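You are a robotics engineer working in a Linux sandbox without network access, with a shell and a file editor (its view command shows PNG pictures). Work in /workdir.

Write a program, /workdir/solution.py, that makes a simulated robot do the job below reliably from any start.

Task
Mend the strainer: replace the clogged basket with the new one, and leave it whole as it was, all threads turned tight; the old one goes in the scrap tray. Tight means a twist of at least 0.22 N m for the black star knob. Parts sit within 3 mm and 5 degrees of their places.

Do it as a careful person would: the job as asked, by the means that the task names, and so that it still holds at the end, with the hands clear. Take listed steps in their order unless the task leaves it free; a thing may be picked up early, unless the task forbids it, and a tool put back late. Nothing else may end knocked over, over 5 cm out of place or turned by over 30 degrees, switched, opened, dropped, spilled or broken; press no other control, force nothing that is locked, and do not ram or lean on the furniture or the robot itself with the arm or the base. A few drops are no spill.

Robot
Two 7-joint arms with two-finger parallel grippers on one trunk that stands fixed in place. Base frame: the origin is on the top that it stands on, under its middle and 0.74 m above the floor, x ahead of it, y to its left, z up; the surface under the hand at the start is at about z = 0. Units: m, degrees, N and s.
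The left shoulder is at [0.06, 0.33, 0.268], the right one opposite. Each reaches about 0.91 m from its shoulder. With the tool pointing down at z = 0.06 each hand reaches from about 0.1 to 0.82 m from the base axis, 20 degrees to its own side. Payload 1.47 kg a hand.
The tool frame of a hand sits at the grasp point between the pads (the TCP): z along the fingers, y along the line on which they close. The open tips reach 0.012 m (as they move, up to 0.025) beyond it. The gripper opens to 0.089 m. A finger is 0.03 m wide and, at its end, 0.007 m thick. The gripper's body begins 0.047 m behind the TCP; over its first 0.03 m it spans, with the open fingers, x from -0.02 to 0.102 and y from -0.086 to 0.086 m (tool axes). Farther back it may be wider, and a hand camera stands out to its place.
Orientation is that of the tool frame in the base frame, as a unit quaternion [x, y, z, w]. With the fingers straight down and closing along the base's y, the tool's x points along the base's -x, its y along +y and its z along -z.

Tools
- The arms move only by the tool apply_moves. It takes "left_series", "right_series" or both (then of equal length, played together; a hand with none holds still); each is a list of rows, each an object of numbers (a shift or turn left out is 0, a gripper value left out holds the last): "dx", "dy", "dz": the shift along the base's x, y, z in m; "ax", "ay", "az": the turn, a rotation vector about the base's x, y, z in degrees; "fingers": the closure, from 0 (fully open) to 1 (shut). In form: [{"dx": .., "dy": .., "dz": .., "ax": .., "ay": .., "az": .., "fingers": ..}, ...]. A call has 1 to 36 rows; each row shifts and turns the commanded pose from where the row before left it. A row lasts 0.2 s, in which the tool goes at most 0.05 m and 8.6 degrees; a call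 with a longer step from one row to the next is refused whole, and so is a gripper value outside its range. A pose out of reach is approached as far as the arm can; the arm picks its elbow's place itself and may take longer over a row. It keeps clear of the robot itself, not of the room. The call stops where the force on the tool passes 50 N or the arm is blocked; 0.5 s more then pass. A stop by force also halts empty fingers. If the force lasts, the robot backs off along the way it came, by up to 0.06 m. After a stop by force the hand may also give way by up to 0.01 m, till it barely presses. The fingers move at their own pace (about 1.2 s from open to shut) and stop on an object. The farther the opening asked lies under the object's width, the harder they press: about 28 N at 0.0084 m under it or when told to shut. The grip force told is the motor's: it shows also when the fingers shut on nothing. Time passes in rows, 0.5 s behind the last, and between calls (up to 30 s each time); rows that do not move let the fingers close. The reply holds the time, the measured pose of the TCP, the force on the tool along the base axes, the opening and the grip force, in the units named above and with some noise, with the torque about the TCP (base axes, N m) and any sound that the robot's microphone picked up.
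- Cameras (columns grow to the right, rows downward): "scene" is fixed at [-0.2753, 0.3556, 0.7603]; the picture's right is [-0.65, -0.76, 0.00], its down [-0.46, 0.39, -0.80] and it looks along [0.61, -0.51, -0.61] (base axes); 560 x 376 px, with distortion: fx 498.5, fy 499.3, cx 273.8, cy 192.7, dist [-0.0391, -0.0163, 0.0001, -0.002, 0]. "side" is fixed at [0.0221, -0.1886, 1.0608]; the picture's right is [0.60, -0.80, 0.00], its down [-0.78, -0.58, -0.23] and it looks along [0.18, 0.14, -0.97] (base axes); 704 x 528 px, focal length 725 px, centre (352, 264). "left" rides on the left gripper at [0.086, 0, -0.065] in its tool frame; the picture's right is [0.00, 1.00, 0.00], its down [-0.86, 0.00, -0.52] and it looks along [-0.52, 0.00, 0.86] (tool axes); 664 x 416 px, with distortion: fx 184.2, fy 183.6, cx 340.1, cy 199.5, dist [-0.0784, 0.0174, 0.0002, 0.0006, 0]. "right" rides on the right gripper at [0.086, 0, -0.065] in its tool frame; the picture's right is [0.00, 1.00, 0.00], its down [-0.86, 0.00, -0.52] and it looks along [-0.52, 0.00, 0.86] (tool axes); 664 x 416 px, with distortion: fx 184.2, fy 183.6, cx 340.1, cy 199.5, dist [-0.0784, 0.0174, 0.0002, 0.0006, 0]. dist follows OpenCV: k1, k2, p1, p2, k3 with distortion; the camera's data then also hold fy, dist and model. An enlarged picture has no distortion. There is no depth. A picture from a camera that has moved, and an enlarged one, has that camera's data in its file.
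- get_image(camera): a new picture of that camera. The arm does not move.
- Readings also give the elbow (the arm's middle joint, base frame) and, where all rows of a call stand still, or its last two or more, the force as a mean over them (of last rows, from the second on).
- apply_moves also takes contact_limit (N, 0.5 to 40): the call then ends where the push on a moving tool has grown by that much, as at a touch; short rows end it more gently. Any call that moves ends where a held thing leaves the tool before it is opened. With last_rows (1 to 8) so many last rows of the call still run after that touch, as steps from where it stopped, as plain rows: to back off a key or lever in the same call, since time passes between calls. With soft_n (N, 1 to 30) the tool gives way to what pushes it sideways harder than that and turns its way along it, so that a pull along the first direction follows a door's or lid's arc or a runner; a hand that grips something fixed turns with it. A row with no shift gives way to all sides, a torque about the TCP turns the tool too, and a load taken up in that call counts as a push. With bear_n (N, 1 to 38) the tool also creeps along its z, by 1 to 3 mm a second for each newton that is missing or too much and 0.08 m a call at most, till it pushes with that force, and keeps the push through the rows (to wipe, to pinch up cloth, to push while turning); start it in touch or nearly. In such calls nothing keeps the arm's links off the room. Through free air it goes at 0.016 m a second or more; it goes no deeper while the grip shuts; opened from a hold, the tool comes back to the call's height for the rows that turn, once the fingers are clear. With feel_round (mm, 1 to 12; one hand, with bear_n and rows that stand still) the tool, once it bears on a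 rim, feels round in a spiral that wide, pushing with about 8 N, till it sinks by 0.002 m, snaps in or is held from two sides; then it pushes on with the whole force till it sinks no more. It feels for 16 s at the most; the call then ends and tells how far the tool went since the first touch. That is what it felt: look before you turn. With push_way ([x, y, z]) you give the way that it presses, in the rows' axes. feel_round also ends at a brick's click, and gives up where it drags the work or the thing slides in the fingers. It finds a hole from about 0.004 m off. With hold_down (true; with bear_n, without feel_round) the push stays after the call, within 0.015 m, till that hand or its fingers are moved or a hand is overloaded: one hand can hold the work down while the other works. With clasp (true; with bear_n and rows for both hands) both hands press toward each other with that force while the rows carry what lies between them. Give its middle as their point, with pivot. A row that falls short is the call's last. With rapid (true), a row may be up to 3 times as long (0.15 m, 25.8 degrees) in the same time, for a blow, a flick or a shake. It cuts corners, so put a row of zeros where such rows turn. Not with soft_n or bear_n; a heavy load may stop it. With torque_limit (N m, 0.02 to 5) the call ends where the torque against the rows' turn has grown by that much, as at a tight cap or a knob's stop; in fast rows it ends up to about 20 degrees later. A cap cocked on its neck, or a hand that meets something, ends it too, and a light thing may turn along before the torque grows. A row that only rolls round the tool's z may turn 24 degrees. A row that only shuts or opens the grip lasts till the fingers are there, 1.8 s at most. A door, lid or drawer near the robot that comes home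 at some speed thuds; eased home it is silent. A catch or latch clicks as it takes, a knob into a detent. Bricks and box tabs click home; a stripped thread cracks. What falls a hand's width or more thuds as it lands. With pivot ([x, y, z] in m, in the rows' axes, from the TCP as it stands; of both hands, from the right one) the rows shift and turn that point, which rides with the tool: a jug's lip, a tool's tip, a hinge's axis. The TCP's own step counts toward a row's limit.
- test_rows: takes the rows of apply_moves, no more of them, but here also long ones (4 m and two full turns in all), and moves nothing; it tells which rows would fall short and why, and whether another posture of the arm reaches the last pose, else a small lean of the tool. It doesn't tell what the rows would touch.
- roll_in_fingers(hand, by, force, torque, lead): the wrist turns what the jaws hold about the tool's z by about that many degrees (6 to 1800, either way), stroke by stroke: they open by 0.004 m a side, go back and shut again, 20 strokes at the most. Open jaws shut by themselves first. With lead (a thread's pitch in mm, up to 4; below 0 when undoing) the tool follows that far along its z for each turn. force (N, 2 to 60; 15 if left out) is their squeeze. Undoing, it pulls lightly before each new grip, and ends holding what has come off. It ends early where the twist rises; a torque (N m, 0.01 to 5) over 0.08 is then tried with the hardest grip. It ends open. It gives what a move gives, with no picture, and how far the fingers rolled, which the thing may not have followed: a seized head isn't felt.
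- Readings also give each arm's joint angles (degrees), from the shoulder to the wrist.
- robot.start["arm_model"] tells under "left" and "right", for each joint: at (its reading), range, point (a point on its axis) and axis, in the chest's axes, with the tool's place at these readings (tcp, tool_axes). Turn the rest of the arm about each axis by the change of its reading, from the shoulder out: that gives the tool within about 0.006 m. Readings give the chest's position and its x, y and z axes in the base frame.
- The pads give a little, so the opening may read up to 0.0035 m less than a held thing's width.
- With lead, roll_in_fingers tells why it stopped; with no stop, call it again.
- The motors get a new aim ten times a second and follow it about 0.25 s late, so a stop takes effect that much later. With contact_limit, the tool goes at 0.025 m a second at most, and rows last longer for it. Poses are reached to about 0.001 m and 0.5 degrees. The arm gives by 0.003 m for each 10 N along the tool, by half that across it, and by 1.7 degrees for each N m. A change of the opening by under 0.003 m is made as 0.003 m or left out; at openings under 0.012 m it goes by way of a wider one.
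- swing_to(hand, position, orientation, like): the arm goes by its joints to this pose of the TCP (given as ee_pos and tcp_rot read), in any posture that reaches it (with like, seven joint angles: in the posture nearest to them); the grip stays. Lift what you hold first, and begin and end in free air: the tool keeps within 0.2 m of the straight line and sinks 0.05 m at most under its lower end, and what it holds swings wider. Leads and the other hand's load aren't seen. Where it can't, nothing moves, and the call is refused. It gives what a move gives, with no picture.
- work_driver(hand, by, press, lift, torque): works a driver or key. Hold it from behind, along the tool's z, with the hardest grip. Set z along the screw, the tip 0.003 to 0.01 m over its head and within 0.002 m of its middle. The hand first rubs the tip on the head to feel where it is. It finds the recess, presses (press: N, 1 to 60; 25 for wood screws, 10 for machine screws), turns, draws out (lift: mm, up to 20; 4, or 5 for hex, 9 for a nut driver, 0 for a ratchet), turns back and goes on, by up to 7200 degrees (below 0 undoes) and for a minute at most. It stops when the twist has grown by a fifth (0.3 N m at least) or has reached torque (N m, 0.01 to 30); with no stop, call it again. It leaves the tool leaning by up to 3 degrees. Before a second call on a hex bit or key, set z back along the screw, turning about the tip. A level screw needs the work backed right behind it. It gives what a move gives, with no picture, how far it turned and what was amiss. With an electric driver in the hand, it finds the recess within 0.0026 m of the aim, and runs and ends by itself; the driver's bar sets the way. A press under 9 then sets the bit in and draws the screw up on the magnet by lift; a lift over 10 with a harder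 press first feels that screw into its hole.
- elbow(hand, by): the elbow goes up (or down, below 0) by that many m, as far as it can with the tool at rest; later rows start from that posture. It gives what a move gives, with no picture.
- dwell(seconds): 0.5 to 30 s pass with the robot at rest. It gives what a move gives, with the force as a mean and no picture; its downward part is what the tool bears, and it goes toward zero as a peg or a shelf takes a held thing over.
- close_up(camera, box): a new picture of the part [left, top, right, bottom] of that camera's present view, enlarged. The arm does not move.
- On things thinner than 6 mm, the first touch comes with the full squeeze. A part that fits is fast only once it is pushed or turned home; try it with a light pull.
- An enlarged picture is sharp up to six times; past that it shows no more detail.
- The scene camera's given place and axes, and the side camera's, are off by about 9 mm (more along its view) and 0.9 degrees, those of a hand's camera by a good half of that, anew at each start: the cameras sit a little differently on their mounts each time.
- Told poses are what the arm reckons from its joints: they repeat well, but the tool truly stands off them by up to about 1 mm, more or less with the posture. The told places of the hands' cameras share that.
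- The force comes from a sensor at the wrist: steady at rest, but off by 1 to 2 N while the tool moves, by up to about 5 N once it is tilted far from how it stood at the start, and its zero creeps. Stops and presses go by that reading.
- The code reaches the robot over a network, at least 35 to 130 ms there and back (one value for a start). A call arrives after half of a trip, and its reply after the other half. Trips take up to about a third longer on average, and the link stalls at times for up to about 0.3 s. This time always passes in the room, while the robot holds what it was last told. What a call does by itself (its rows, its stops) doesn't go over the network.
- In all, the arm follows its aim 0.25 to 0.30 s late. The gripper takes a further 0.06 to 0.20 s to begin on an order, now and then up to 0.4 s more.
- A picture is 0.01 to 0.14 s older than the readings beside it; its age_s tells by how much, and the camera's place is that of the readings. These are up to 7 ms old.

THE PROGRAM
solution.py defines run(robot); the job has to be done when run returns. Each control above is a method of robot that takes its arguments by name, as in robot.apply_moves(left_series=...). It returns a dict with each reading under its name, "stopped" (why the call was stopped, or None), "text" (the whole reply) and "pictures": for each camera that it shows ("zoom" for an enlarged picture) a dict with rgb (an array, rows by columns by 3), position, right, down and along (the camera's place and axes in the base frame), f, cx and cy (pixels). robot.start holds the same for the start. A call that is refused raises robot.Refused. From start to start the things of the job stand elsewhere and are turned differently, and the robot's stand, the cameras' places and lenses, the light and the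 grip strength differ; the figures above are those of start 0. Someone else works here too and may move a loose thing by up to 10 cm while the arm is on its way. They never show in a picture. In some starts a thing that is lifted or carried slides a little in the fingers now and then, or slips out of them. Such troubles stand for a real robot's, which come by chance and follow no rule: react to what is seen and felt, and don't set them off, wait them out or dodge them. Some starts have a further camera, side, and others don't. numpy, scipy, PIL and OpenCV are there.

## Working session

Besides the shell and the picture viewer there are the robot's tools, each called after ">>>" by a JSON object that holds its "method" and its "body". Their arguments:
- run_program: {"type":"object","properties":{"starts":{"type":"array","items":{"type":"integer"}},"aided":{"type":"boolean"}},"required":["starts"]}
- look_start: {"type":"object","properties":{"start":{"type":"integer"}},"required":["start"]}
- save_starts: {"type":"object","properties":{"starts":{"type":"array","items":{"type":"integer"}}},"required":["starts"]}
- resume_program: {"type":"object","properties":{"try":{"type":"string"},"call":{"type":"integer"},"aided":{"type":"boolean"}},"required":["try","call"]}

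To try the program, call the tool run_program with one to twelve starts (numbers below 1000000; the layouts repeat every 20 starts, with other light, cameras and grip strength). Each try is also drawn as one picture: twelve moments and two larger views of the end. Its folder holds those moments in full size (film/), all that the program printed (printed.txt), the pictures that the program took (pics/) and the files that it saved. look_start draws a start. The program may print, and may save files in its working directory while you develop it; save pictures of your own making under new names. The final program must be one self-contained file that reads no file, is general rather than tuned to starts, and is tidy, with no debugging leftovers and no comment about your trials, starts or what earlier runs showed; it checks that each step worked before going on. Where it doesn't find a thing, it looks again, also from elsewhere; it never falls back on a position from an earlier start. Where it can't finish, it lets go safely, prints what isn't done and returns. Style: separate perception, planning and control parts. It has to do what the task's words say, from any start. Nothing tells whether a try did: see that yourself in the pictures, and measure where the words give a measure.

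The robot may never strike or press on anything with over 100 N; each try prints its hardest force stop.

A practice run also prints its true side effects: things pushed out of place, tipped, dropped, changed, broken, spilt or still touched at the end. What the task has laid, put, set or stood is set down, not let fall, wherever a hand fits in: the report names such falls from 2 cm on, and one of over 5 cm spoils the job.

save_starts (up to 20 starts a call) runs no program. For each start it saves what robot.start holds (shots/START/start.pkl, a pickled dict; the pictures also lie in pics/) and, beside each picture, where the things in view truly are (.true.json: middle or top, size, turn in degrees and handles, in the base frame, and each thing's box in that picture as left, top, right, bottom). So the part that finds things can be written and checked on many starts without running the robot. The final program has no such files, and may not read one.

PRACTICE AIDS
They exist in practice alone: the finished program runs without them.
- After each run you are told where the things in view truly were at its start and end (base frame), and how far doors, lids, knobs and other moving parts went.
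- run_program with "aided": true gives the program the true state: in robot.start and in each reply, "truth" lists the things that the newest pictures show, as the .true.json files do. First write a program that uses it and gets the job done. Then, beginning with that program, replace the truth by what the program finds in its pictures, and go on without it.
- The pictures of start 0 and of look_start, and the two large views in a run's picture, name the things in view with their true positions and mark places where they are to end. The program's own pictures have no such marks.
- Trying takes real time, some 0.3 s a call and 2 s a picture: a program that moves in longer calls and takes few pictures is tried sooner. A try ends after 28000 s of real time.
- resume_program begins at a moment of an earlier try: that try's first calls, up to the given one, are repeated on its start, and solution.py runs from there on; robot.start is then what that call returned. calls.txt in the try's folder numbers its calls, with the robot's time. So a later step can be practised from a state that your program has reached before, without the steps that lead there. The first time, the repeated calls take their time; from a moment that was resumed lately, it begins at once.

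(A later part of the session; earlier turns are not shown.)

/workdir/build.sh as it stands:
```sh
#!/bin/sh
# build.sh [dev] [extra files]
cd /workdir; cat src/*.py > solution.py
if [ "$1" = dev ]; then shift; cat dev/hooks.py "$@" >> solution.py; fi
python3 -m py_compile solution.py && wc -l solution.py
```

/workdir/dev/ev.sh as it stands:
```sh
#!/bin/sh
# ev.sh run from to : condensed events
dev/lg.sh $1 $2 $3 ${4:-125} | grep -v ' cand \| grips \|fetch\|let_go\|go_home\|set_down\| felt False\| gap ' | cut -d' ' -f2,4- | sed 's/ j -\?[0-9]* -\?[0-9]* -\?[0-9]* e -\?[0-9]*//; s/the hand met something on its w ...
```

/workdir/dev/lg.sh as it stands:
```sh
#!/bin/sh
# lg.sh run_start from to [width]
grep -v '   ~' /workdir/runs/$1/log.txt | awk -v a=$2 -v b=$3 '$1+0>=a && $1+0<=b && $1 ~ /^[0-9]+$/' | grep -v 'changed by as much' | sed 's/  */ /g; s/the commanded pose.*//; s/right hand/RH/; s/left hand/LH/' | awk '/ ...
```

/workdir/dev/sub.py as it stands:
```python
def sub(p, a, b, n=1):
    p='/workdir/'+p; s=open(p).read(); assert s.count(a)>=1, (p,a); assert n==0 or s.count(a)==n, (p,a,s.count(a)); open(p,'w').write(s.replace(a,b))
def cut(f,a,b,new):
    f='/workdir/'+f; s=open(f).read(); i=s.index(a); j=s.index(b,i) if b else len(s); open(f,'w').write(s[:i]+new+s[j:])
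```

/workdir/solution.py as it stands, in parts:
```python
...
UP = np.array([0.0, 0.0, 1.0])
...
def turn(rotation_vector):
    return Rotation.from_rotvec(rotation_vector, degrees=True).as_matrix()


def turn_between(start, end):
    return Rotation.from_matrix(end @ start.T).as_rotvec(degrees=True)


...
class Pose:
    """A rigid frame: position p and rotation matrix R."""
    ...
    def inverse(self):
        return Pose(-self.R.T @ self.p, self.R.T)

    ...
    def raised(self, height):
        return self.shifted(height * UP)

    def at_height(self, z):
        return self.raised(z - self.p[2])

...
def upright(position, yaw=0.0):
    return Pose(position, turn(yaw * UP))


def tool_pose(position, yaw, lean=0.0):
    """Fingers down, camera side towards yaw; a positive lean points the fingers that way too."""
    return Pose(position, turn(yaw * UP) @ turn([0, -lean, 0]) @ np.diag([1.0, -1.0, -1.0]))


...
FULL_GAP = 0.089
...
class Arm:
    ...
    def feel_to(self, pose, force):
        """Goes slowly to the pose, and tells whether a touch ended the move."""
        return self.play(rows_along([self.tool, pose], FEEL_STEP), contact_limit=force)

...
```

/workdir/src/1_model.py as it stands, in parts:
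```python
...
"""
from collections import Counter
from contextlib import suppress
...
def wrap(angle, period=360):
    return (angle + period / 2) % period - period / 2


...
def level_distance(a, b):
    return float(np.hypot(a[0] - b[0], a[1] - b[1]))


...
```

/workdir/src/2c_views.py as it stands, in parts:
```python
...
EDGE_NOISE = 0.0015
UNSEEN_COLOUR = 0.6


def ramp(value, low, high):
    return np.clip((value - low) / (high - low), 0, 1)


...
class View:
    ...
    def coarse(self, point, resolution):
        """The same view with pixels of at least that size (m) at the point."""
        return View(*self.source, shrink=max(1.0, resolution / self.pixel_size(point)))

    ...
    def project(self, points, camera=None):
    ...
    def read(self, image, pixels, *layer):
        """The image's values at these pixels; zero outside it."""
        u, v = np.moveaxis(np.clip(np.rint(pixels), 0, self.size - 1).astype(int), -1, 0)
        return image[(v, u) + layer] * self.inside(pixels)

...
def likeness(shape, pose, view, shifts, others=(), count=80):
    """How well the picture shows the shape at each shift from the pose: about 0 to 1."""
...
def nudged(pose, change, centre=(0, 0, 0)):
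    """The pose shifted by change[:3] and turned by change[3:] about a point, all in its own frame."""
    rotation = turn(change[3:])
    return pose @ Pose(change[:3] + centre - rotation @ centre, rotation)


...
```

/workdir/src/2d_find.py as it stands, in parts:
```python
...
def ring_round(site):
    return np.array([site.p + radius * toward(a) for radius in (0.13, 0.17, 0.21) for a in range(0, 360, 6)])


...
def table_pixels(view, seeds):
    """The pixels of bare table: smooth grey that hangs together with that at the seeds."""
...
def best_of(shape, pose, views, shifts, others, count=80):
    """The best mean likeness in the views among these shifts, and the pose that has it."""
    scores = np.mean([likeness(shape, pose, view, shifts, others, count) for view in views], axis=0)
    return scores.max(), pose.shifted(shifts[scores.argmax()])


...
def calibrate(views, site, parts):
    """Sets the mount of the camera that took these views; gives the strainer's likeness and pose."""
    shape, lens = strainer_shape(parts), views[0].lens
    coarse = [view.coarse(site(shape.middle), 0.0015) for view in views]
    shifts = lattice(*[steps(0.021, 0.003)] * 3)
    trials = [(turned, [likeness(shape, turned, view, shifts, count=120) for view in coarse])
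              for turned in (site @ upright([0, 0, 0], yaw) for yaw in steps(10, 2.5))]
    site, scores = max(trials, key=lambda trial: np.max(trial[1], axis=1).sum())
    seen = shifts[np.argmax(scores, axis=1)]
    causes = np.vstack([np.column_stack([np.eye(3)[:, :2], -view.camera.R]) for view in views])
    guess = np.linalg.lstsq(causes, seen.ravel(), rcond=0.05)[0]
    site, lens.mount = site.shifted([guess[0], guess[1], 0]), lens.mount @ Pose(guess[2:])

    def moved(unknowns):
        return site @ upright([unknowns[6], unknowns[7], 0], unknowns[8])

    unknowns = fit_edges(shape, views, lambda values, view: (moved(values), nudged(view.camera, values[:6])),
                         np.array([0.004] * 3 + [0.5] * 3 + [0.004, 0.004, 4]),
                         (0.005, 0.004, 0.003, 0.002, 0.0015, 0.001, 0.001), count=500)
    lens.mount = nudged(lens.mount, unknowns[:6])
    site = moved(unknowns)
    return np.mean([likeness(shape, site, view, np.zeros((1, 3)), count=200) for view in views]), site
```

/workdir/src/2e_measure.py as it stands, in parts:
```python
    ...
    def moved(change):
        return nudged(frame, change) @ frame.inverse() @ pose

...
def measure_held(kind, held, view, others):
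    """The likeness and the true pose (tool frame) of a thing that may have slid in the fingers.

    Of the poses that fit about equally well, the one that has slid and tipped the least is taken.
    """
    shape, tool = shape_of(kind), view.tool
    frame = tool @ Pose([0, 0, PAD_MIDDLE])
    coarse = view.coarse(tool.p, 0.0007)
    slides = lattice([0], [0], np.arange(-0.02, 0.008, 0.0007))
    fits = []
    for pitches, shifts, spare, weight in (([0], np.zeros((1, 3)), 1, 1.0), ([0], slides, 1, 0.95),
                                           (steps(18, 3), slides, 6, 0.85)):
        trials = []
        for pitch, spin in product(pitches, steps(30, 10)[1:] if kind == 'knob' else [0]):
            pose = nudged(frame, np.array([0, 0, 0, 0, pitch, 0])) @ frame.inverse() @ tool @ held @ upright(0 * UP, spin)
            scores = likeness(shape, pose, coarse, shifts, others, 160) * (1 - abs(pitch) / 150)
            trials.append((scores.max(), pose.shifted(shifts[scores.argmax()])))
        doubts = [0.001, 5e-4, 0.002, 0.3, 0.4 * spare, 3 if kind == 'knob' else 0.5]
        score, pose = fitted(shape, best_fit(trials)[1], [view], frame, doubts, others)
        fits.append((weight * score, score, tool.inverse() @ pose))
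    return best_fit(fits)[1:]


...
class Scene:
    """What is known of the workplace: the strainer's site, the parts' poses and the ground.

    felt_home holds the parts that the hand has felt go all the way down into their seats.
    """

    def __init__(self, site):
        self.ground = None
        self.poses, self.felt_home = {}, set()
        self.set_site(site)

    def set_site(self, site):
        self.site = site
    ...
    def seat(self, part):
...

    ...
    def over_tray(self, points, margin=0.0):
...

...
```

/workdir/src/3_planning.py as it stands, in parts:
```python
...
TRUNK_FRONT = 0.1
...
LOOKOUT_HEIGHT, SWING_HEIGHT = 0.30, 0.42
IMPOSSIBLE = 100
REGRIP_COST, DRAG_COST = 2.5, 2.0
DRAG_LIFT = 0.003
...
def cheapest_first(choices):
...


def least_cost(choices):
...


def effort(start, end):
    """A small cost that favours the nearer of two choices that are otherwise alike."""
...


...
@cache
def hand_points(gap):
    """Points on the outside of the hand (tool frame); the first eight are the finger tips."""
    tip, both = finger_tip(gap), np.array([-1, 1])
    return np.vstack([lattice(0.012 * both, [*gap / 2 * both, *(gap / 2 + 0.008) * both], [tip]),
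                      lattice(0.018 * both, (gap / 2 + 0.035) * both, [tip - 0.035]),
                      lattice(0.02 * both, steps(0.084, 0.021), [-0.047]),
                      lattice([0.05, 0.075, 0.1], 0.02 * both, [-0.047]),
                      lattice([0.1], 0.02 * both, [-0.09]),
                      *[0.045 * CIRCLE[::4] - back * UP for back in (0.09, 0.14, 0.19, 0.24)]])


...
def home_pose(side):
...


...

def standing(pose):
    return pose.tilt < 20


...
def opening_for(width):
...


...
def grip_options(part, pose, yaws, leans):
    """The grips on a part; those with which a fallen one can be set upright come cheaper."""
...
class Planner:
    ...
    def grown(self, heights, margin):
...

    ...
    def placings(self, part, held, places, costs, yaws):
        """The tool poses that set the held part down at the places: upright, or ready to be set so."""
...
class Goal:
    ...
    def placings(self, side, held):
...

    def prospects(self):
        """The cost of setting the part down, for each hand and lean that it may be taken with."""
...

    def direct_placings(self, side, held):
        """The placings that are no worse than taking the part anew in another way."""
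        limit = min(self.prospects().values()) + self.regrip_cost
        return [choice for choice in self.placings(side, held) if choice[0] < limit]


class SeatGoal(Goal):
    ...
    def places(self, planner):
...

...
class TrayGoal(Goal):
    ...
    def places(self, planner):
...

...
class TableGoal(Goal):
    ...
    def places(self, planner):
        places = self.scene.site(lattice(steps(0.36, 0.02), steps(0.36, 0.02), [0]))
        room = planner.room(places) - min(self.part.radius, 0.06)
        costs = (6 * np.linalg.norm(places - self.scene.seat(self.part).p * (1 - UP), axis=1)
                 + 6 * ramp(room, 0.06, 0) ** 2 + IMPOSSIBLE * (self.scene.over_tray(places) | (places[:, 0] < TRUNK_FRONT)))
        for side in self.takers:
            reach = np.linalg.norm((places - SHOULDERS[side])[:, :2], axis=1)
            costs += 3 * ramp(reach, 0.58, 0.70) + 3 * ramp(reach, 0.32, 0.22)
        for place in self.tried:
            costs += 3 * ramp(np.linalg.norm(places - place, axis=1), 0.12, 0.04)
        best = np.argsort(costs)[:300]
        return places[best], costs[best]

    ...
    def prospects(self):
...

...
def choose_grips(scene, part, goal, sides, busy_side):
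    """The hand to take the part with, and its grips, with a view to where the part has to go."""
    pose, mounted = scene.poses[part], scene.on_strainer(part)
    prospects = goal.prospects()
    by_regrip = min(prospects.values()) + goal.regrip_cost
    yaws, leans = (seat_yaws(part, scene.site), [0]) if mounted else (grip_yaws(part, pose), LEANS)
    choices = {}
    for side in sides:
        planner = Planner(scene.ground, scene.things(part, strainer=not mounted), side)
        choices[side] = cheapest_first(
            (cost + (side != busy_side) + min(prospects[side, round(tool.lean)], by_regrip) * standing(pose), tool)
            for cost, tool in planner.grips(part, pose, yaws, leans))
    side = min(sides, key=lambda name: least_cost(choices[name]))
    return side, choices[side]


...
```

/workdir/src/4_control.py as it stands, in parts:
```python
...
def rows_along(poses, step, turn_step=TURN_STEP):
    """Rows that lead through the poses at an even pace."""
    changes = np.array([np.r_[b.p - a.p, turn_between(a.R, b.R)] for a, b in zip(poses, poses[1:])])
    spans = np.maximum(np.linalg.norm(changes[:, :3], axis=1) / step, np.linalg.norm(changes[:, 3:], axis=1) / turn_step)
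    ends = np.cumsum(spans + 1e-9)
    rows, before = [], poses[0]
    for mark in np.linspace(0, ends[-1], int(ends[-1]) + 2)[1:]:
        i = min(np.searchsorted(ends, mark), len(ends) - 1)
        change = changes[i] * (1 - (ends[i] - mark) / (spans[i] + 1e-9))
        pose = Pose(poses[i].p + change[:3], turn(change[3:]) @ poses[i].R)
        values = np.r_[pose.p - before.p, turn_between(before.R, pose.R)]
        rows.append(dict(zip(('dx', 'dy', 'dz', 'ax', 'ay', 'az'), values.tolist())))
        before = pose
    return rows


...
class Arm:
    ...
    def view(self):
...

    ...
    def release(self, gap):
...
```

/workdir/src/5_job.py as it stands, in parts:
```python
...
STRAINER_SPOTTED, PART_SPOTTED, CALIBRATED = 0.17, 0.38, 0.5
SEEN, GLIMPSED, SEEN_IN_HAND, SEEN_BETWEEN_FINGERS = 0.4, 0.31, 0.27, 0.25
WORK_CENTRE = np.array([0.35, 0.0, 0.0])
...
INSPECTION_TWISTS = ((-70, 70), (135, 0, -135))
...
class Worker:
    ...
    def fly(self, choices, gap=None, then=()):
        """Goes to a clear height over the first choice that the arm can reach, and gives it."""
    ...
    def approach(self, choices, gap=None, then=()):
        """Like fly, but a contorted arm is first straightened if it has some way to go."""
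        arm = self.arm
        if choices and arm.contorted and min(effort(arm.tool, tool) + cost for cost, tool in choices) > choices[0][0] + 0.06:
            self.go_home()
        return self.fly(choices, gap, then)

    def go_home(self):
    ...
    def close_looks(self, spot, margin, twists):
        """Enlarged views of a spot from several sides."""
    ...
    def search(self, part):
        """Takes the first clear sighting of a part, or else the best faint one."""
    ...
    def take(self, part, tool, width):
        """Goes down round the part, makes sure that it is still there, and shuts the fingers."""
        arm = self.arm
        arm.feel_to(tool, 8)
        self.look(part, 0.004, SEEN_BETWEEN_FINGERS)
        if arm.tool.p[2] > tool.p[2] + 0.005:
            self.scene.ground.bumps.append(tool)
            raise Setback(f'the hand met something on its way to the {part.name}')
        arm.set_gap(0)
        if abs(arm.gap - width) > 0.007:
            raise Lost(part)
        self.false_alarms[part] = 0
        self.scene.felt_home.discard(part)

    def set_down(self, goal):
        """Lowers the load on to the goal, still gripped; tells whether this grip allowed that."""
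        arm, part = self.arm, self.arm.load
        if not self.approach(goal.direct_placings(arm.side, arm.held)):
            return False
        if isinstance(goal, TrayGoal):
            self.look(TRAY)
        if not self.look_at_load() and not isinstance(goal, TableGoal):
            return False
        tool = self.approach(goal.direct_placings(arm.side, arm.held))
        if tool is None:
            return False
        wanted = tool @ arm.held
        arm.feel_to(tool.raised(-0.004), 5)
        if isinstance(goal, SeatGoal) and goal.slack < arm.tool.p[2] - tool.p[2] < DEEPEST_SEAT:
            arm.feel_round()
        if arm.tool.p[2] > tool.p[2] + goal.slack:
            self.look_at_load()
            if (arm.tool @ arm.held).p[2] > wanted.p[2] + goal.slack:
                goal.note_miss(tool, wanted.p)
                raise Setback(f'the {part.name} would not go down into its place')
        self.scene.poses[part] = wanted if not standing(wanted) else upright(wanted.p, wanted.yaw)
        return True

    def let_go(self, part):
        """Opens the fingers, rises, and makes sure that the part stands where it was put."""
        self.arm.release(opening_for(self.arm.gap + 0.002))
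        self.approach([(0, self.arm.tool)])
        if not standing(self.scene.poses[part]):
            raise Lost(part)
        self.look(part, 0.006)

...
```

```bash
cd /workdir && cat > /tmp/p.py <<'E'
exec(open('/workdir/dev/sub.py').read())
M='src/2e_measure.py'; P='src/3_planning.py'; J='src/5_job.py'
sub(M,"""    felt_home holds the parts that the hand has felt go all the way down into their seats.
""","""    felt_home holds the parts that the hand has felt go all the way down into their seats,
    and holds the tool poses in which each part was taken or let go.
""".replace("felt_home holds","felt_home has").replace("and holds the","and holds has the"))
sub(M,"self.poses, self.felt_home = {}, set()","self.poses, self.felt_home, self.holds = {}, set(), defaultdict(list)")
sub('src/1_model.py',"from collections import Counter","from collections import Counter, defaultdict")
sub(P,"REGRIP_COST, DRAG_COST = 2.5, 2.0","REGRIP_COST, DRAG_COST, NOVELTY_COST = 2.5, 2.0, 2.0")
sub(P,"@cache\ndef hand_points(gap):",'''def novelty(holds, tool):
    """The cost of holding a part otherwise than before at that place, so that it goes back as it came off."""
    turns = [abs(wrap(old.yaw - tool.yaw)) for old in holds if level_distance(old.p, tool.p) < 0.02]
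    return NOVELTY_COST * (min(turns, default=0) > 7)


@cache
def hand_points(gap):''')
sub(P,"        return [choice for choice in self.placings(side, held) if choice[0] < limit]",
"""        return cheapest_first((cost + novelty(self.scene.holds[self.part], tool), tool)
                              for cost, tool in self.placings(side, held) if cost < limit)""")
sub(P,"""            (cost + (side != busy_side) + min(prospects[side, round(tool.lean)], by_regrip) * standing(pose), tool)
""","""            (cost + (side != busy_side) + novelty(scene.holds[part], tool)
             + min(prospects[side, round(tool.lean)], by_regrip) * standing(pose), tool)
""")
sub(J,"        self.scene.felt_home.discard(part)\n","        self.scene.felt_home.discard(part)\n        self.scene.holds[part].append(arm.tool)\n")
sub(J,"        self.arm.release(opening_for(self.arm.gap + 0.002))\n","        self.scene.holds[part].append(self.arm.tool)\n        self.arm.release(opening_for(self.arm.gap + 0.002))\n")
sub(J,"0.4, 0.31, 0.27, 0.25","0.4, 0.31, 0.27, 0.2")
E
python3 /tmp/p.py; ./build.sh dev; dev/ev.sh 025_start529 370 480 120 40; dev/ev.sh 025_start521 345 415 120 30
```

```text
2214 solution.py
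372 at right [ 0.0022 -0.2173 0.1196] yaw 120 lean -30 cost 5.4
374 rest new basket 0.56 [ 0.0058 -0.2249 -0.0004] yaw 1 tilt 0 err [ 1.8 -1.9 -0.4] ttilt 0
375 at right [ 0.0007 -0.2175 0.0618] yaw 120 lean -30 NONE
 [20 short: the arm would meet the robot's body]
397 . apply_moves | RH out of reach, approached as far as the arm can: row 23 (row 23: the arm would meet the rob
397 !! Halted a pose was out of reach
400 at right [ 0.0004 -0.2178 0.3084] yaw -140 lean -3 NONE
 [1 short: the arm would meet the robot's body]
406 at right [0.4629 0.2001 0.0869] yaw 180 lean -30 cost 2.7
407 held new basket 0.67 moved [-0.2 -0.2 0. ] lean -30.2 err [ 3. 0.1 -0.3] ttilt 0
411 at right [0.4631 0.2007 0.0873] yaw -180 lean -30 cost 2.7
412 felt True dz 3.8 [-0.2 0.3 0.6]
417 at right [0.4629 0.2004 0.1187] yaw 180 lean -30 cost 0.0
418 rest new basket 0.59 [ 0.4686 0.2003 -0.0001] yaw -179 tilt 0 err [ 0.6 -0.7 -0.1] ttilt 0
422 at right [0.4623 0.2004 0.4201] yaw 180 lean -30 cost 0.0
429 at left [0.4679 0.1992 0.115 ] yaw -0 lean 0 cost 1.4
430 rest new basket 0.61 [ 0.4684 0.2015 -0.0001] yaw -179 tilt 0 err [ 0.4 0.5 -0.1] ttilt 0
434 at left [0.4678 0.202 0.116 ] yaw -15 lean -0 cost 0.1
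436 rest new basket 0.63 [ 0.4682 0.2018 -0.0001] yaw 180 tilt 0 err [ 0.2 0.8 -0.1] ttilt 0
442 at left [ 0.2109 -0.099 0.1954] yaw -45 lean -0 cost 0.1
443 held new basket 0.61 moved [-0.7 -0.9 -0. ] lean 0.1 err [-0. 1.1 -0.3] ttilt 0
446 at left [ 0.2102 -0.1002 0.1955] yaw -45 lean 0 cost 0.1
447 felt True dz 3.8 [-0.1 -0.1 0.5]
452 at left [ 0.21 -0.1019 0.2206] yaw -45 lean 0 cost 0.0
453 rest new basket 0.54 [ 0.2112 -0.1004 0.03 ] yaw -45 tilt 0 err [0.2 0.6 0. ] ttilt 0
453 put_on magnet plug
457 at left [0.1712 0.061 0.0847] yaw -105 lean 0 cost 0.6
458 rest plug 0.85 [0.1712 0.0602 0. ] yaw -105 tilt 0 err [ 1.2 0.2 -0.5] ttilt 0
462 at left [0.1714 0.0607 0.0845] yaw -105 lean 0 cost 0.6
464 rest plug 0.67 [ 0.1711 0.0605 -0. ] yaw -105 tilt 0 err [ 1.1 0.5 -0.5] ttilt 0
469 at left [ 0.2115 -0.0997 0.1716] yaw -45 lean 0 cost 0.1
470 held plug 0.41 moved [ 0.1 -0.6 0.9] lean -0.1 err [-0.3 0.9 -0.8] ttilt 0
474 at left [ 0.2104 -0.0995 0.1721] yaw -45 lean -0 cost 0.1
475 felt True dz 3.3 [ 0.1 -0.2 0.5]
480 at left [ 0.2099 -0.1006 0.2254] yaw -45 lean 0 cost 0.0
347 at right [ 0.2898 -0.5052 0.1191] yaw -150 lean 0 cost 0.0
348 rest old basket 0.90 [ 0.2901 -0.5058 0.0037] yaw -151 tilt 0 err [ 0.1 -0.8 -0.3] ttilt 0
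348 put_on new basket
352 at right [ 0.151 -0.191 0.1196] yaw -90 lean 30 cost 4.4
353 rest new basket 0.43 [ 0.1512 -0.1976 0. ] yaw 1 tilt 0 err [ 0.2 -0.6 0. ] ttilt 0
356 at right [ 0.1515 -0.1918 0.1261] yaw -90 lean 30 cost 4.4
357 felt True dz 1.7 [ 0.1 -0.8 0.5]
358 rest new basket 0.38 [ 0.1514 -0.1977 -0. ] yaw 0 tilt 0 err [ 0.4 -0.7 -0. ] ttilt 0
359 at right [ 0.1512 -0.1915 0.0646] yaw -90 lean 30 NONE
361 at right [ 0.1191 -0.1822 0.0895] yaw -90 lean 30 cost 2.3
362 held new basket 0.47 moved [-0.1 -0.2 15.5] lean 21.2 err [ 0.3 -2.6 -14. ] ttilt 0
366 at right [ 0.1194 -0.1824 0.4203] yaw -90 lean 30 cost 0.0
371 at right [0.2188 0.0915 0.1036] yaw 0 lean 21 cost 3.2
377 at right [0.2188 0.0913 0.1187] yaw -0 lean 21 cost 0.0
378 rest new basket 0.44 [ 0.2245 0.091 -0. ] yaw -0 tilt 0 err [ 1.5 -0. -0. ] ttilt 0
382 at right [0.2188 0.0915 0.4201] yaw -0 lean 21 cost 0.0
389 at left [0.2246 0.0913 0.1159] yaw 0 lean 0 cost 1.3
390 rest new basket 0.71 [0.2231 0.0922 0.0001] yaw -1 tilt 0 err [0.1 1.2 0.1] ttilt 0
394 at left [0.2231 0.0931 0.1157] yaw 0 lean -0 cost 0.4
396 rest new basket 0.59 [0.2233 0.0917 0.0001] yaw -2 tilt 0 err [0.3 0.7 0.1] ttilt 0
401 at left [ 0.2597 -0.1489 0.1963] yaw -45 lean 0 cost 0.0
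402 held new basket 0.62 moved [-1.1 -0.7 -0.1] lean 0.2 err [-0.4 1.3 0.1] ttilt 0
406 at left [ 0.2596 -0.1499 0.1959] yaw -45 lean -0 cost 0.0
412 at left [ 0.2585 -0.1504 0.2195] yaw -45 lean 1 cost 0.0
413 rest new basket 0.38 [ 0.2594 -0.1494 0.0301] yaw -46 tilt 0 err [-0.6 1.6 0.1] ttilt 0
413 !! Lost the new basket 
```

```bash
cd /workdir && dev/lg.sh 025_start521 358 378 150 | cut -d' ' -f2,4- ; cat runs/02[125]_*/log.txt | grep ' held ' | python3 -c "
import sys,re,numpy as np
n=0
for l in sys.stdin:
    m=re.search(r'held (.*?) (\d\.\d\d) moved \[(.*?)\] lean (\S+) err \[(.*?)\] ttilt (\d+)',l)
    if m:
        n+=1; e=np.array(m[5].split(),float)
        if abs(e).max()>3.2: print(' '.join(l.split())[:140])
print(n)"
```

```text
358 rest new basket 0.38 [ 0.1514 -0.1977 -0. ] yaw 0 tilt 0 err [ 0.4 -0.7 -0. ] ttilt 0
359 gap 0.0455
359 set_down SeatGoal
359 at right [ 0.1512 -0.1915 0.0646] yaw -90 lean 30 NONE j 69 26 65 e -6
359 set_down TableGoal
361 at right [ 0.1191 -0.1822 0.0895] yaw -90 lean 30 cost 2.3 j 65 28 76 e -7
362 held new basket 0.47 moved [-0.1 -0.2 15.5] lean 21.2 err [ 0.3 -2.6 -14. ] ttilt 0
362 go_home
366 at right [ 0.1194 -0.1824 0.4203] yaw -90 lean 30 cost 0.0 j 34 1 126 e -5
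371 at right [0.2188 0.0915 0.1036] yaw 0 lean 21 cost 3.2 j 107 -8 34 e -1
372 felt False dz 0.6 [ 0.4 -0.1 -0.7]
372 let_go new basket
377 at right [0.2188 0.0913 0.1187] yaw -0 lean 21 cost 0.0 j 104 -11 38 e -1
378 rest new basket 0.44 [ 0.2245 0.091 -0. ] yaw -0 tilt 0 err [ 1.5 -0. -0. ] ttilt 0
378 fetch new basket SeatGoal
378 grips left 0.1s [(1.2, -45, 0), (1.2, -30, 0), (1.2, -15, 0)]
378 go_home
338 529.0 held new basket 0.44 moved [-9.2 -0.2 8. ] lean 44.9 err [-0.6 -0.7 -8. ] ttilt 3
362 585.7 held new basket 0.47 moved [-0.1 -0.2 15.5] lean 21.2 err [ 0.3 -2.6 -14. ] ttilt 0
447
```

```bash
cd /workdir && cat > /tmp/p.py <<'E'
exec(open('/workdir/dev/sub.py').read())
J='src/5_job.py'
sub(J,"        arm.feel_to(tool.raised(-0.004), 5)\n","        if not arm.feel_to(tool.raised(-0.004), 5):\n            arm.feel_to(tool.raised(-0.025), 4)\n")
E
python3 /tmp/p.py; ./build.sh dev; cat runs/02[125]_*/log.txt | grep -v '   ~' | grep -B1 'let_go\|run_down' | grep felt | awk '{print $4}' | sort | uniq -c;  awk 'length>120' solution.py | head -0; awk 'length>120 {print FILENAME": "FNR}' src/*.py | wc -l
```

```text
2215 solution.py
     14 False
    415 True
12
```

```bash
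cd /workdir && cat runs/02[125]_*/log.txt | grep -v '   ~' | grep -A1 'felt False' | grep -B1 'let_go\|run_down' | grep -v '^--' | sed 's/  */ /g' | cut -d' ' -f4- | paste - - | cut -c1-100
```

```text
felt False dz 2.0 [ 0. -0.1 2. ]	let_go magnet plug
felt False dz 2.8 [ 0. -0.8 2.8]	let_go clamp bar
felt False dz 4.3 [-0.2 0.1 1.1]	let_go bell cover
felt False dz 3.7 [-0.4 -0.1 2.8]	let_go clogged basket
felt False dz 3.4 [-0.3 -0.7 -0.5]	let_go bell cover
felt False dz 4.5 [ 1. -1.2 2.9]	let_go clogged basket
felt False dz 3.6 [1. 0.1 1. ]	let_go bell cover
felt False dz 0.2 [-0.1 0.4 0.1]	let_go new basket
felt False dz 0.6 [ 0.4 -0.1 -0.7]	let_go new basket
felt False dz 3.9 [-0.7 0.6 3.2]	let_go new basket
felt False dz 4.5 [-0.1 0.3 0.3]	let_go bell cover
felt False dz 2.5 [ 0.2 -0.1 2.6]	let_go first knob
felt False dz 3.7 [-0.6 0.5 0.5]	let_go bell cover
felt False dz 3.8 [0.1 1.3 1.6]	let_go bell cover
```

```bash
cd /workdir && cat > /tmp/p.py <<'E'
exec(open('/workdir/dev/sub.py').read())
J='src/5_job.py'
sub(J,"        if not arm.feel_to(tool.raised(-0.004), 5):\n            arm.feel_to(tool.raised(-0.025), 4)\n",
"        if not arm.feel_to(tool.raised(-0.004), 5) and arm.tool.p[2] < tool.p[2] - 0.0025:\n            arm.feel_to(tool.raised(-0.025), 4)\n")
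E
python3 /tmp/p.py; ./build.sh dev; awk 'length>120 {print FILENAME": "FNR": "$0}' src/*.py
```

```text
2215 solution.py
src/2d_find.py: 70:         empty = np.any([view.read(table_pixels(view, ring_round(site)), view.project(points)) for view in views], axis=0)
src/2e_measure.py: 18:     return best_of(shape, moved(change), [view.coarse(frame.p, 0.0005) for view in views], np.zeros((1, 3)), others, 300)
src/2e_measure.py: 91:             pose = nudged(frame, np.array([0, 0, 0, 0, pitch, 0])) @ frame.inverse() @ tool @ held @ upright(0 * UP, spin)
src/3_planning.py: 37:     return 2 * ramp(np.linalg.norm(turn_between(one, other)), 70, 20) + 3 * ramp(abs(one[:, 1] @ other[:, 1]), 0.7, 0.95)
src/3_planning.py: 102:     places = [home_pose(side).p, tool.at_height(SWING_HEIGHT).p, (home_pose(side).p + tool.at_height(SWING_HEIGHT).p) / 2]
src/3_planning.py: 103:     return [(0, tool_pose(place, yaw, lean)) for place in places for yaw, lean in ((0, 0), (tool.yaw, 0), (tool.yaw, tool.lean))]
src/3_planning.py: 235:         return cheapest_first((cost + self.cost(tool, hand), tool) for cost, tool in grip_options(part, pose, yaws, leans))
src/3_planning.py: 273:         unseen, points, choices = self.grown(self.ground.height, 0.02) > self.ground.LEVELS[-1], hand_points(FULL_GAP), []
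src/3_planning.py: 415:                  + 6 * ramp(room, 0.06, 0) ** 2 + IMPOSSIBLE * (self.scene.over_tray(places) | (places[:, 0] < TRUNK_FRONT)))
src/4_control.py: 18:     spans = np.maximum(np.linalg.norm(changes[:, :3], axis=1) / step, np.linalg.norm(changes[:, 3:], axis=1) / turn_step)
src/5_job.py: 49:         if choices and arm.contorted and min(effort(arm.tool, tool) + cost for cost, tool in choices) > choices[0][0] + 0.06:
src/5_job.py: 243:                     views = self.close_looks(spot + shape.reach / 2 * UP, shape.reach + reach, INSPECTION_TWISTS[before])
```

```bash
cd /workdir && cat > /tmp/p.py <<'E'
exec(open('/workdir/dev/sub.py').read())
F,M,P,C,J='src/2d_find.py','src/2e_measure.py','src/3_planning.py','src/4_control.py','src/5_job.py'
sub(F,"        empty = np.any([view.read(table_pixels(view, ring_round(site)), view.project(points)) for view in views], axis=0)\n",
"        seeds = ring_round(site)\n        empty = np.any([view.read(table_pixels(view, seeds), view.project(points)) for view in views], axis=0)\n")
sub(M,"    return best_of(shape, moved(change), [view.coarse(frame.p, 0.0005) for view in views], np.zeros((1, 3)), others, 300)\n",
"    views = [view.coarse(frame.p, 0.0005) for view in views]\n    return best_of(shape, moved(change), views, NO_SHIFT, others, 300)\n")
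sub(M,"            pose = nudged(frame, np.array([0, 0, 0, 0, pitch, 0])) @ frame.inverse() @ tool @ held @ upright(0 * UP, spin)\n",
"            pose = frame @ Pose(R=turn([0, pitch, 0])) @ frame.inverse() @ tool @ held @ upright(0 * UP, spin)\n")
sub(M,"([0], np.zeros((1, 3)), 1, 1.0)","([0], NO_SHIFT, 1, 1.0)")
sub(F,"likeness(shape, site, view, np.zeros((1, 3)), count=200)","likeness(shape, site, view, NO_SHIFT, count=200)")
sub('src/2c_views.py',"UNSEEN_COLOUR = 0.6\n","UNSEEN_COLOUR = 0.6\nNO_SHIFT = np.zeros((1, 3))\n")
sub(P,"    return 2 * ramp(np.linalg.norm(turn_between(one, other)), 70, 20) + 3 * ramp(abs(one[:, 1] @ other[:, 1]), 0.7, 0.95)\n",
"    angle, parallel = np.linalg.norm(turn_between(one, other)), abs(one[:, 1] @ other[:, 1])\n    return 2 * ramp(angle, 70, 20) + 3 * ramp(parallel, 0.7, 0.95)\n")
cut(P,"    places = [home_pose(side).p, tool.at_height(SWING_HEIGHT).p,","def standing(",'''    home, above = home_pose(side).p, tool.at_height(SWING_HEIGHT).p
    return [(0, tool_pose(place, yaw, lean)) for place in (home, above, (home + above) / 2)
            for yaw, lean in ((0, 0), (tool.yaw, 0), (tool.yaw, tool.lean))]


''')
sub(P,"        return cheapest_first((cost + self.cost(tool, hand), tool) for cost, tool in grip_options(part, pose, yaws, leans))\n",
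"        options = grip_options(part, pose, yaws, leans)\n        return cheapest_first((cost + self.cost(tool, hand), tool) for cost, tool in options)\n")
sub(P,"        unseen, points, choices = self.grown(self.ground.height, 0.02) > self.ground.LEVELS[-1], hand_points(FULL_GAP), []\n",
"        unseen = self.grown(self.ground.height, 0.02) > self.ground.LEVELS[-1]\n        points, choices = hand_points(FULL_GAP), []\n")
cut(P,"        costs = (6 * np.linalg.norm(places - self.scene.seat(self.part).p","        for side in self.takers:",'''        distance = np.linalg.norm(places - self.scene.seat(self.part).p * (1 - UP), axis=1)
        barred = self.scene.over_tray(places) | (places[:, 0] < TRUNK_FRONT)
        costs = 6 * distance + 6 * ramp(room, 0.06, 0) ** 2 + IMPOSSIBLE * barred
''')
cut(C,"    spans = np.maximum(np.linalg.norm(changes[:, :3]","    ends = np.cumsum(spans",'''    spans = np.linalg.norm(changes.reshape(-1, 2, 3) / [[step], [turn_step]], axis=2).max(axis=1)
''')
cut(J,"        arm = self.arm\n        if choices and arm.contorted and min(","        return self.fly(choices, gap, then)",'''        if choices and self.arm.contorted:
            way = min(cost + effort(self.arm.tool, tool) for cost, tool in choices) - least_cost(choices)
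            if way > 0.06:
                self.go_home()
''')
sub(J,"""                    views = self.close_looks(spot + shape.reach / 2 * UP, shape.reach + reach, INSPECTION_TWISTS[before])
""","""                    middle = spot + shape.reach / 2 * UP
                    views = self.close_looks(middle, shape.reach + reach, INSPECTION_TWISTS[before])
""")
E
python3 /tmp/p.py; ./build.sh; awk 'length>120' solution.py; python3 - <<'E'
import ast,re,collections
src=open('/workdir/solution.py').read(); t=ast.parse(src)
words=collections.Counter(re.findall(r'[A-Za-z_]\w*',src))
defs=set()
for n in ast.walk(t):
    if isinstance(n,(ast.FunctionDef,ast.ClassDef)): defs.add(n.name)
    elif isinstance(n,ast.Name) and isinstance(n.ctx,ast.Store): defs.add(n.id)
    elif isinstance(n,ast.Attribute) and isinstance(n.ctx,ast.Store): defs.add(n.attr)
    elif isinstance(n,ast.alias): defs.add(n.asname or n.name)
print('once:',[d for d in defs if words[d]==1])
for f in ast.walk(t):
    if isinstance(f,ast.FunctionDef):
        st={n.id for n in ast.walk(f) if isinstance(n,ast.Name) and isinstance(n.ctx,ast.Store)}|{a.arg for a in f.args.args}
        ld={n.id for n in ast.walk(f) if isinstance(n,ast.Name) and isinstance(n.ctx,ast.Load)}
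        u=st-ld-{'self','_'}
        if u: print(f.name,u)
E
./build.sh dev
```

```text
2119 solution.py
once: ['__call__', 'run', '__matmul__']
note_miss {'place'}
places {'planner'}
places {'planner'}
note_miss {'tool'}
2225 solution.py
```

>>> {"method": "run_program", "body": {"starts": [543,545,547,548,552,554,555,556,558,541,549,546], "aided": true}}

```text
start 543: the program ran to its end; ended at 1041 s after 652 calls; force stops 0; side effects: none; picture: runs/026_start543/film.png
truly, at the start (base frame, m): new basket middle [0.199, -0.241, 0.036], turned -33.0 degrees; bell cover middle [0.26, -0.05, 0.098], turned -90.0 degrees; yellow clamp bar middle [0.26, -0.05, 0.158], turned -90.0 degrees; black star knob middle [0.26, 0.014, 0.175], turned -90.0 degrees; black star knob middle [0.26, -0.114, 0.175], turned -90.0 degrees; scrap tray top [0.28, -0.39, 0.004], turned -90.0 degrees; leaflet middle [0.502, -0.025, 0.133], turned -79.0 degrees; scrap tray middle [0.28, -0.39, 0.02], turned -90.0 degrees
truly, at the end (base frame, m): new basket middle [0.26, -0.05, 0.066], turned -91.0 degrees; bell cover middle [0.26, -0.049, 0.098], turned -90.0 degrees; yellow clamp bar middle [0.259, -0.049, 0.158], turned -90.0 degrees; black star knob middle [0.26, 0.014, 0.175], turned 108.0 degrees; black star knob middle [0.26, -0.114, 0.175], turned 125.0 degrees; clogged basket middle [0.279, -0.39, 0.04], turned -150.0 degrees; scrap tray top [0.28, -0.39, 0.004], turned -90.0 degrees; scrap tray middle [0.28, -0.39, 0.02], turned -90.0 degrees
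The strainer is mended, and the clogged basket is in the scrap tray.

start 545: the program ran to its end; ended at 938 s after 562 calls; force stops 0; side effects: none; picture: runs/026_start545/film.png
truly, at the start (base frame, m): new basket middle [0.244, 0.096, 0.036], turned 46.0 degrees; bell cover middle [0.361, 0.205, 0.098], turned -135.0 degrees; yellow clamp bar middle [0.361, 0.205, 0.158], turned -135.0 degrees; black star knob middle [0.406, 0.25, 0.175], turned -135.0 degrees; black star knob middle [0.315, 0.16, 0.175], turned -135.0 degrees; scrap tray top [0.134, -0.05, 0.004], turned -135.0 degrees; red-plugged valve body middle [0.399, 0.506, 0.027], turned -122.0 degrees; leaflet middle [0.563, 0.019, 0.133], turned -127.0 degrees
truly, at the end (base frame, m): new basket middle [0.362, 0.205, 0.066], turned 60.0 degrees; bell cover middle [0.36, 0.205, 0.098], turned -135.0 degrees; yellow clamp bar middle [0.361, 0.205, 0.158], turned -135.0 degrees; black star knob middle [0.406, 0.25, 0.175], turned 77.0 degrees; black star knob middle [0.315, 0.16, 0.175], turned -159.0 degrees; clogged basket middle [0.135, -0.05, 0.04], turned -135.0 degrees; scrap tray top [0.134, -0.05, 0.004], turned -135.0 degrees
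The strainer is mended, and the clogged basket is in the scrap tray.

start 547: the program ran to its end; ended at 908 s after 593 calls; force stops 0; side effects: none; picture: runs/026_start547/film.png
truly, at the start (base frame, m): new basket middle [0.186, -0.146, 0.036], turned 99.0 degrees; bell cover middle [0.31, -0.1, 0.098], turned -90.0 degrees; yellow clamp bar middle [0.31, -0.1, 0.158], turned -90.0 degrees; black star knob middle [0.31, -0.036, 0.175], turned -90.0 degrees; black star knob middle [0.31, -0.164, 0.175], turned -90.0 degrees; scrap tray top [0.33, -0.44, 0.004], turned -90.0 degrees; scrap tray middle [0.33, -0.44, 0.02], turned -90.0 degrees; leaflet middle [0.522, 0.015, 0.133], turned -90.0 degrees
truly, at the end (base frame, m): new basket middle [0.31, -0.099, 0.066], turned 85.0 degrees; bell cover middle [0.311, -0.1, 0.098], turned -90.0 degrees; yellow clamp bar middle [0.31, -0.1, 0.158], turned -90.0 degrees; black star knob middle [0.31, -0.036, 0.175], turned 123.0 degrees; black star knob middle [0.31, -0.164, 0.175], turned 124.0 degrees; clogged basket middle [0.33, -0.44, 0.04], turned -90.0 degrees; scrap tray top [0.33, -0.44, 0.004], turned -90.0 degrees; scrap tray middle [0.33, -0.44, 0.02], turned -90.0 degrees
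The strainer is mended, and the clogged basket is in the scrap tray.

start 548: the program ran to its end; ended at 905 s after 557 calls; force stops 0; side effects: none; picture: runs/026_start548/film.png
truly, at the start (base frame, m): new basket middle [0.314, -0.295, 0.036], turned 113.0 degrees; bell cover middle [0.31, -0.1, 0.098], turned -90.0 degrees; yellow clamp bar middle [0.31, -0.1, 0.158], turned -90.0 degrees; black star knob middle [0.31, -0.036, 0.175], turned -90.0 degrees; black star knob middle [0.31, -0.164, 0.175], turned -90.0 degrees; scrap tray top [0.33, -0.44, 0.004], turned -90.0 degrees; leaflet middle [0.572, -0.043, 0.133], turned -101.0 degrees
truly, at the end (base frame, m): new basket middle [0.311, -0.1, 0.066], turned 113.0 degrees; bell cover middle [0.311, -0.1, 0.098], turned -90.0 degrees; yellow clamp bar middle [0.31, -0.1, 0.158], turned -90.0 degrees; black star knob middle [0.31, -0.036, 0.175], turned 109.0 degrees; black star knob middle [0.31, -0.164, 0.175], turned -7.0 degrees; clogged basket middle [0.331, -0.44, 0.04], turned -90.0 degrees; scrap tray top [0.33, -0.44, 0.004], turned -90.0 degrees; scrap tray middle [0.33, -0.44, 0.02], turned -90.0 degrees
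The strainer is mended, and the clogged basket is in the scrap tray.

start 552: the program ran to its end; ended at 935 s after 624 calls; force stops 0; side effects: none; picture: runs/026_start552/film.png
truly, at the start (base frame, m): new basket middle [0.605, 0.138, 0.036], turned -148.0 degrees; bell cover middle [0.5, 0.01, 0.098], turned 0.0 degrees; yellow clamp bar middle [0.5, 0.01, 0.158], turned 0.0 degrees; black star knob middle [0.436, 0.01, 0.175], turned 0.0 degrees; black star knob middle [0.564, 0.01, 0.175], turned 0.0 degrees; scrap tray top [0.758, 0.05, 0.004], turned 97.0 degrees; red-plugged valve body middle [0.26, -0.176, 0.027], turned 13.0 degrees; leaflet middle [0.589, 0.307, 0.133], turned -2.0 degrees
truly, at the end (base frame, m): new basket middle [0.5, 0.009, 0.066], turned 62.0 degrees; bell cover middle [0.5, 0.01, 0.098], turned 0.0 degrees; yellow clamp bar middle [0.5, 0.009, 0.158], turned 0.0 degrees; black star knob middle [0.436, 0.01, 0.175], turned -148.0 degrees; black star knob middle [0.564, 0.01, 0.175], turned -144.0 degrees; clogged basket middle [0.757, 0.049, 0.04], turned -105.0 degrees; scrap tray top [0.758, 0.05, 0.004], turned 97.0 degrees; red-plugged valve body middle [0.26, -0.176, 0.027], turned 13.0 degrees
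The strainer is mended, and the clogged basket is in the scrap tray.

start 554: the program ran to its end; ended at 982 s after 623 calls; force stops 0; side effects: none; picture: runs/026_start554/film.png
truly, at the start (base frame, m): new basket middle [0.298, -0.209, 0.036], turned 161.0 degrees; bell cover middle [0.26, -0.05, 0.098], turned -90.0 degrees; yellow clamp bar middle [0.26, -0.05, 0.158], turned -90.0 degrees; black star knob middle [0.26, 0.014, 0.175], turned -90.0 degrees; black star knob middle [0.26, -0.114, 0.175], turned -90.0 degrees; scrap tray top [0.28, -0.39, 0.004], turned -90.0 degrees; leaflet middle [0.559, -0.091, 0.133], turned -107.0 degrees
truly, at the end (base frame, m): new basket middle [0.26, -0.051, 0.066], turned 146.0 degrees; bell cover middle [0.259, -0.049, 0.098], turned -90.0 degrees; yellow clamp bar middle [0.259, -0.05, 0.158], turned -90.0 degrees; black star knob middle [0.26, 0.014, 0.175], turned 180.0 degrees; black star knob middle [0.26, -0.114, 0.175], turned 123.0 degrees; clogged basket middle [0.279, -0.389, 0.04], turned -135.0 degrees; scrap tray top [0.28, -0.39, 0.004], turned -90.0 degrees
The strainer is mended, and the clogged basket is in the scrap tray.

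start 555: the program ran to its end; ended at 971 s after 612 calls; force stops 0; side effects: none; picture: runs/026_start555/film.png
truly, at the start (base frame, m): new basket middle [0.399, -0.278, 0.036], turned -68.0 degrees; bell cover middle [0.26, -0.05, 0.098], turned -90.0 degrees; yellow clamp bar middle [0.26, -0.05, 0.158], turned -90.0 degrees; black star knob middle [0.26, 0.014, 0.175], turned -90.0 degrees; black star knob middle [0.26, -0.114, 0.175], turned -90.0 degrees; scrap tray top [0.28, -0.39, 0.004], turned -90.0 degrees; leaflet middle [0.505, 0.064, 0.133], turned -73.0 degrees
truly, at the end (base frame, m): new basket middle [0.26, -0.05, 0.066], turned -39.0 degrees; bell cover middle [0.26, -0.05, 0.098], turned -90.0 degrees; yellow clamp bar middle [0.26, -0.049, 0.158], turned -90.0 degrees; black star knob middle [0.26, 0.014, 0.175], turned 121.0 degrees; black star knob middle [0.26, -0.114, 0.175], turned 124.0 degrees; clogged basket middle [0.303, -0.42, 0.04], turned -120.0 degrees; scrap tray top [0.28, -0.39, 0.004], turned -90.0 degrees; scrap tray middle [0.28, -0.39, 0.02], turned -90.0 degrees
The strainer is mended, and the clogged basket is in the scrap tray.

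start 556: the program ran to its end; ended at 869 s after 549 calls; force stops 0; side effects: none; picture: runs/026_start556/film.png
truly, at the start (base frame, m): new basket middle [0.355, -0.307, 0.036], turned -128.0 degrees; bell cover middle [0.31, -0.1, 0.098], turned -90.0 degrees; yellow clamp bar middle [0.31, -0.1, 0.158], turned -90.0 degrees; black star knob middle [0.31, -0.036, 0.175], turned -90.0 degrees; black star knob middle [0.31, -0.164, 0.175], turned -90.0 degrees; scrap tray top [0.33, -0.44, 0.004], turned -90.0 degrees; scrap tray middle [0.33, -0.44, 0.02], turned -90.0 degrees; leaflet middle [0.545, 0.016, 0.133], turned -102.0 degrees
truly, at the end (base frame, m): new basket middle [0.31, -0.1, 0.066], turned -128.0 degrees; bell cover middle [0.31, -0.1, 0.098], turned -90.0 degrees; yellow clamp bar middle [0.31, -0.099, 0.158], turned -90.0 degrees; black star knob middle [0.31, -0.036, 0.175], turned 124.0 degrees; black star knob middle [0.31, -0.164, 0.175], turned 125.0 degrees; clogged basket middle [0.331, -0.44, 0.04], turned -90.0 degrees; scrap tray top [0.33, -0.44, 0.004], turned -90.0 degrees; scrap tray middle [0.33, -0.44, 0.02], turned -90.0 degrees
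The strainer is mended, and the clogged basket is in the scrap tray.

start 558: the program ran to its end; ended at 989 s after 660 calls; force stops 0; side effects: none; picture: runs/026_start558/film.png
truly, at the start (base frame, m): new basket middle [0.41, -0.129, 0.036], turned 117.0 degrees; bell cover middle [0.26, -0.05, 0.098], turned -90.0 degrees; yellow clamp bar middle [0.26, -0.05, 0.158], turned -90.0 degrees; black star knob middle [0.26, 0.014, 0.175], turned -90.0 degrees; black star knob middle [0.26, -0.114, 0.175], turned -90.0 degrees; scrap tray top [0.283, -0.31, 0.004], turned -20.0 degrees; leaflet middle [0.612, 0.066, 0.133], turned -82.0 degrees; scrap tray middle [0.283, -0.31, 0.02], turned -20.0 degrees
truly, at the end (base frame, m): new basket middle [0.26, -0.051, 0.066], turned 132.0 degrees; magnet plug middle [0.26, -0.05, 0.106], turned -31.0 degrees; bell cover middle [0.261, -0.05, 0.098], turned -90.0 degrees; yellow clamp bar middle [0.26, -0.051, 0.158], turned -90.0 degrees; black star knob middle [0.26, 0.014, 0.175], turned 122.0 degrees; black star knob middle [0.26, -0.114, 0.175], turned 124.0 degrees; clogged basket middle [0.289, -0.291, 0.04], turned -90.0 degrees; scrap tray top [0.283, -0.31, 0.004], turned -20.0 degrees
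The strainer is mended, and the clogged basket is in the scrap tray.

start 541: the program ran to its end; ended at 1251 s after 789 calls; force stops 0; side effects: none; picture: runs/026_start541/film.png
truly, at the start (base frame, m): new basket middle [0.151, -0.197, 0.036], turned 54.0 degrees; bell cover middle [0.26, -0.15, 0.098], turned -90.0 degrees; yellow clamp bar middle [0.26, -0.15, 0.158], turned -90.0 degrees; black star knob middle [0.26, -0.086, 0.175], turned -90.0 degrees; black star knob middle [0.26, -0.214, 0.175], turned -90.0 degrees; scrap tray top [0.28, -0.49, 0.004], turned -90.0 degrees; leaflet middle [0.513, -0.054, 0.133], turned -92.0 degrees; scrap tray middle [0.28, -0.49, 0.02], turned -90.0 degrees
truly, at the end (base frame, m): new basket middle [0.259, -0.151, 0.066], turned 23.0 degrees; magnet plug middle [0.261, -0.151, 0.106], turned -91.0 degrees; bell cover middle [0.26, -0.15, 0.098], turned -90.0 degrees; yellow clamp bar middle [0.259, -0.151, 0.158], turned -90.0 degrees; black star knob middle [0.26, -0.086, 0.175], turned 121.0 degrees; black star knob middle [0.26, -0.214, 0.175], turned 69.0 degrees; clogged basket middle [0.292, -0.504, 0.04], turned -165.0 degrees; scrap tray top [0.28, -0.49, 0.004], turned -90.0 degrees
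The strainer is mended, and the clogged basket is in the scrap tray.

start 549: the program ran to its end; ended at 1375 s after 1046 calls; force stops 0; side effects: none; picture: runs/026_start549/film.png
truly, at the start (base frame, m): new basket middle [0.004, -0.223, 0.036], turned 40.0 degrees; bell cover middle [0.21, -0.1, 0.098], turned -90.0 degrees; yellow clamp bar middle [0.21, -0.1, 0.158], turned -90.0 degrees; black star knob middle [0.21, -0.036, 0.175], turned -90.0 degrees; black star knob middle [0.21, -0.164, 0.175], turned -90.0 degrees; scrap tray top [0.26, -0.338, 0.004], turned -23.0 degrees; leaflet middle [0.535, -0.109, 0.133], turned -100.0 degrees; scrap tray middle [0.26, -0.338, 0.02], turned -23.0 degrees
truly, at the end (base frame, m): new basket middle [0.21, -0.1, 0.066], turned -9.0 degrees; magnet plug middle [0.419, -0.136, 0.025], turned -172.0 degrees; bell cover middle [0.349, -0.04, 0.054], turned 105.0 degrees; yellow clamp bar middle [0.35, 0.18, 0.006], turned -90.0 degrees; black star knob middle [0.288, 0.06, 0.011], turned 147.0 degrees; black star knob middle [0.332, 0.018, 0.011], turned 41.0 degrees; clogged basket middle [0.295, -0.332, 0.04], turned -90.0 degrees; scrap tray top [0.26, -0.338, 0.004], turned -23.0 degrees; scrap tray middle [0.26, -0.338, 0.02], turned -23.0 degrees; leaflet middle [0.536, -0.109, 0.133], turned -99.0 degrees
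Stopped: the magnet plug is out of reach. Not done: put the magnet plug in its place; put the bell cover in its place; put the clamp bar in its place; put the first knob in its place; put the second knob in its place; tighten the first knob; tighten the second knob.

start 546: the program ran to its end; ended at 937 s after 599 calls; force stops 0; side effects: none; picture: runs/026_start546/film.png
truly, at the start (base frame, m): new basket middle [0.31, 0.041, 0.036], turned -107.0 degrees; bell cover middle [0.148, 0.007, 0.098], turned -45.0 degrees; yellow clamp bar middle [0.148, 0.007, 0.158], turned -45.0 degrees; black star knob middle [0.103, 0.052, 0.175], turned -45.0 degrees; black star knob middle [0.194, -0.038, 0.175], turned -45.0 degrees; scrap tray top [0.366, -0.137, 0.004], turned 115.0 degrees; leaflet middle [0.347, 0.332, 0.133], turned -47.0 degrees
truly, at the end (base frame, m): new basket middle [0.149, 0.007, 0.066], turned -106.0 degrees; bell cover middle [0.147, 0.007, 0.098], turned -45.0 degrees; yellow clamp bar middle [0.148, 0.008, 0.158], turned -45.0 degrees; black star knob middle [0.103, 0.052, 0.175], turned 108.0 degrees; black star knob middle [0.194, -0.038, 0.175], turned 172.0 degrees; clogged basket middle [0.367, -0.137, 0.04], turned -44.0 degrees; scrap tray top [0.366, -0.137, 0.004], turned 115.0 degrees; scrap tray middle [0.366, -0.137, 0.02], turned 115.0 degrees
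The strainer is mended, and the clogged basket is in the scrap tray.
```

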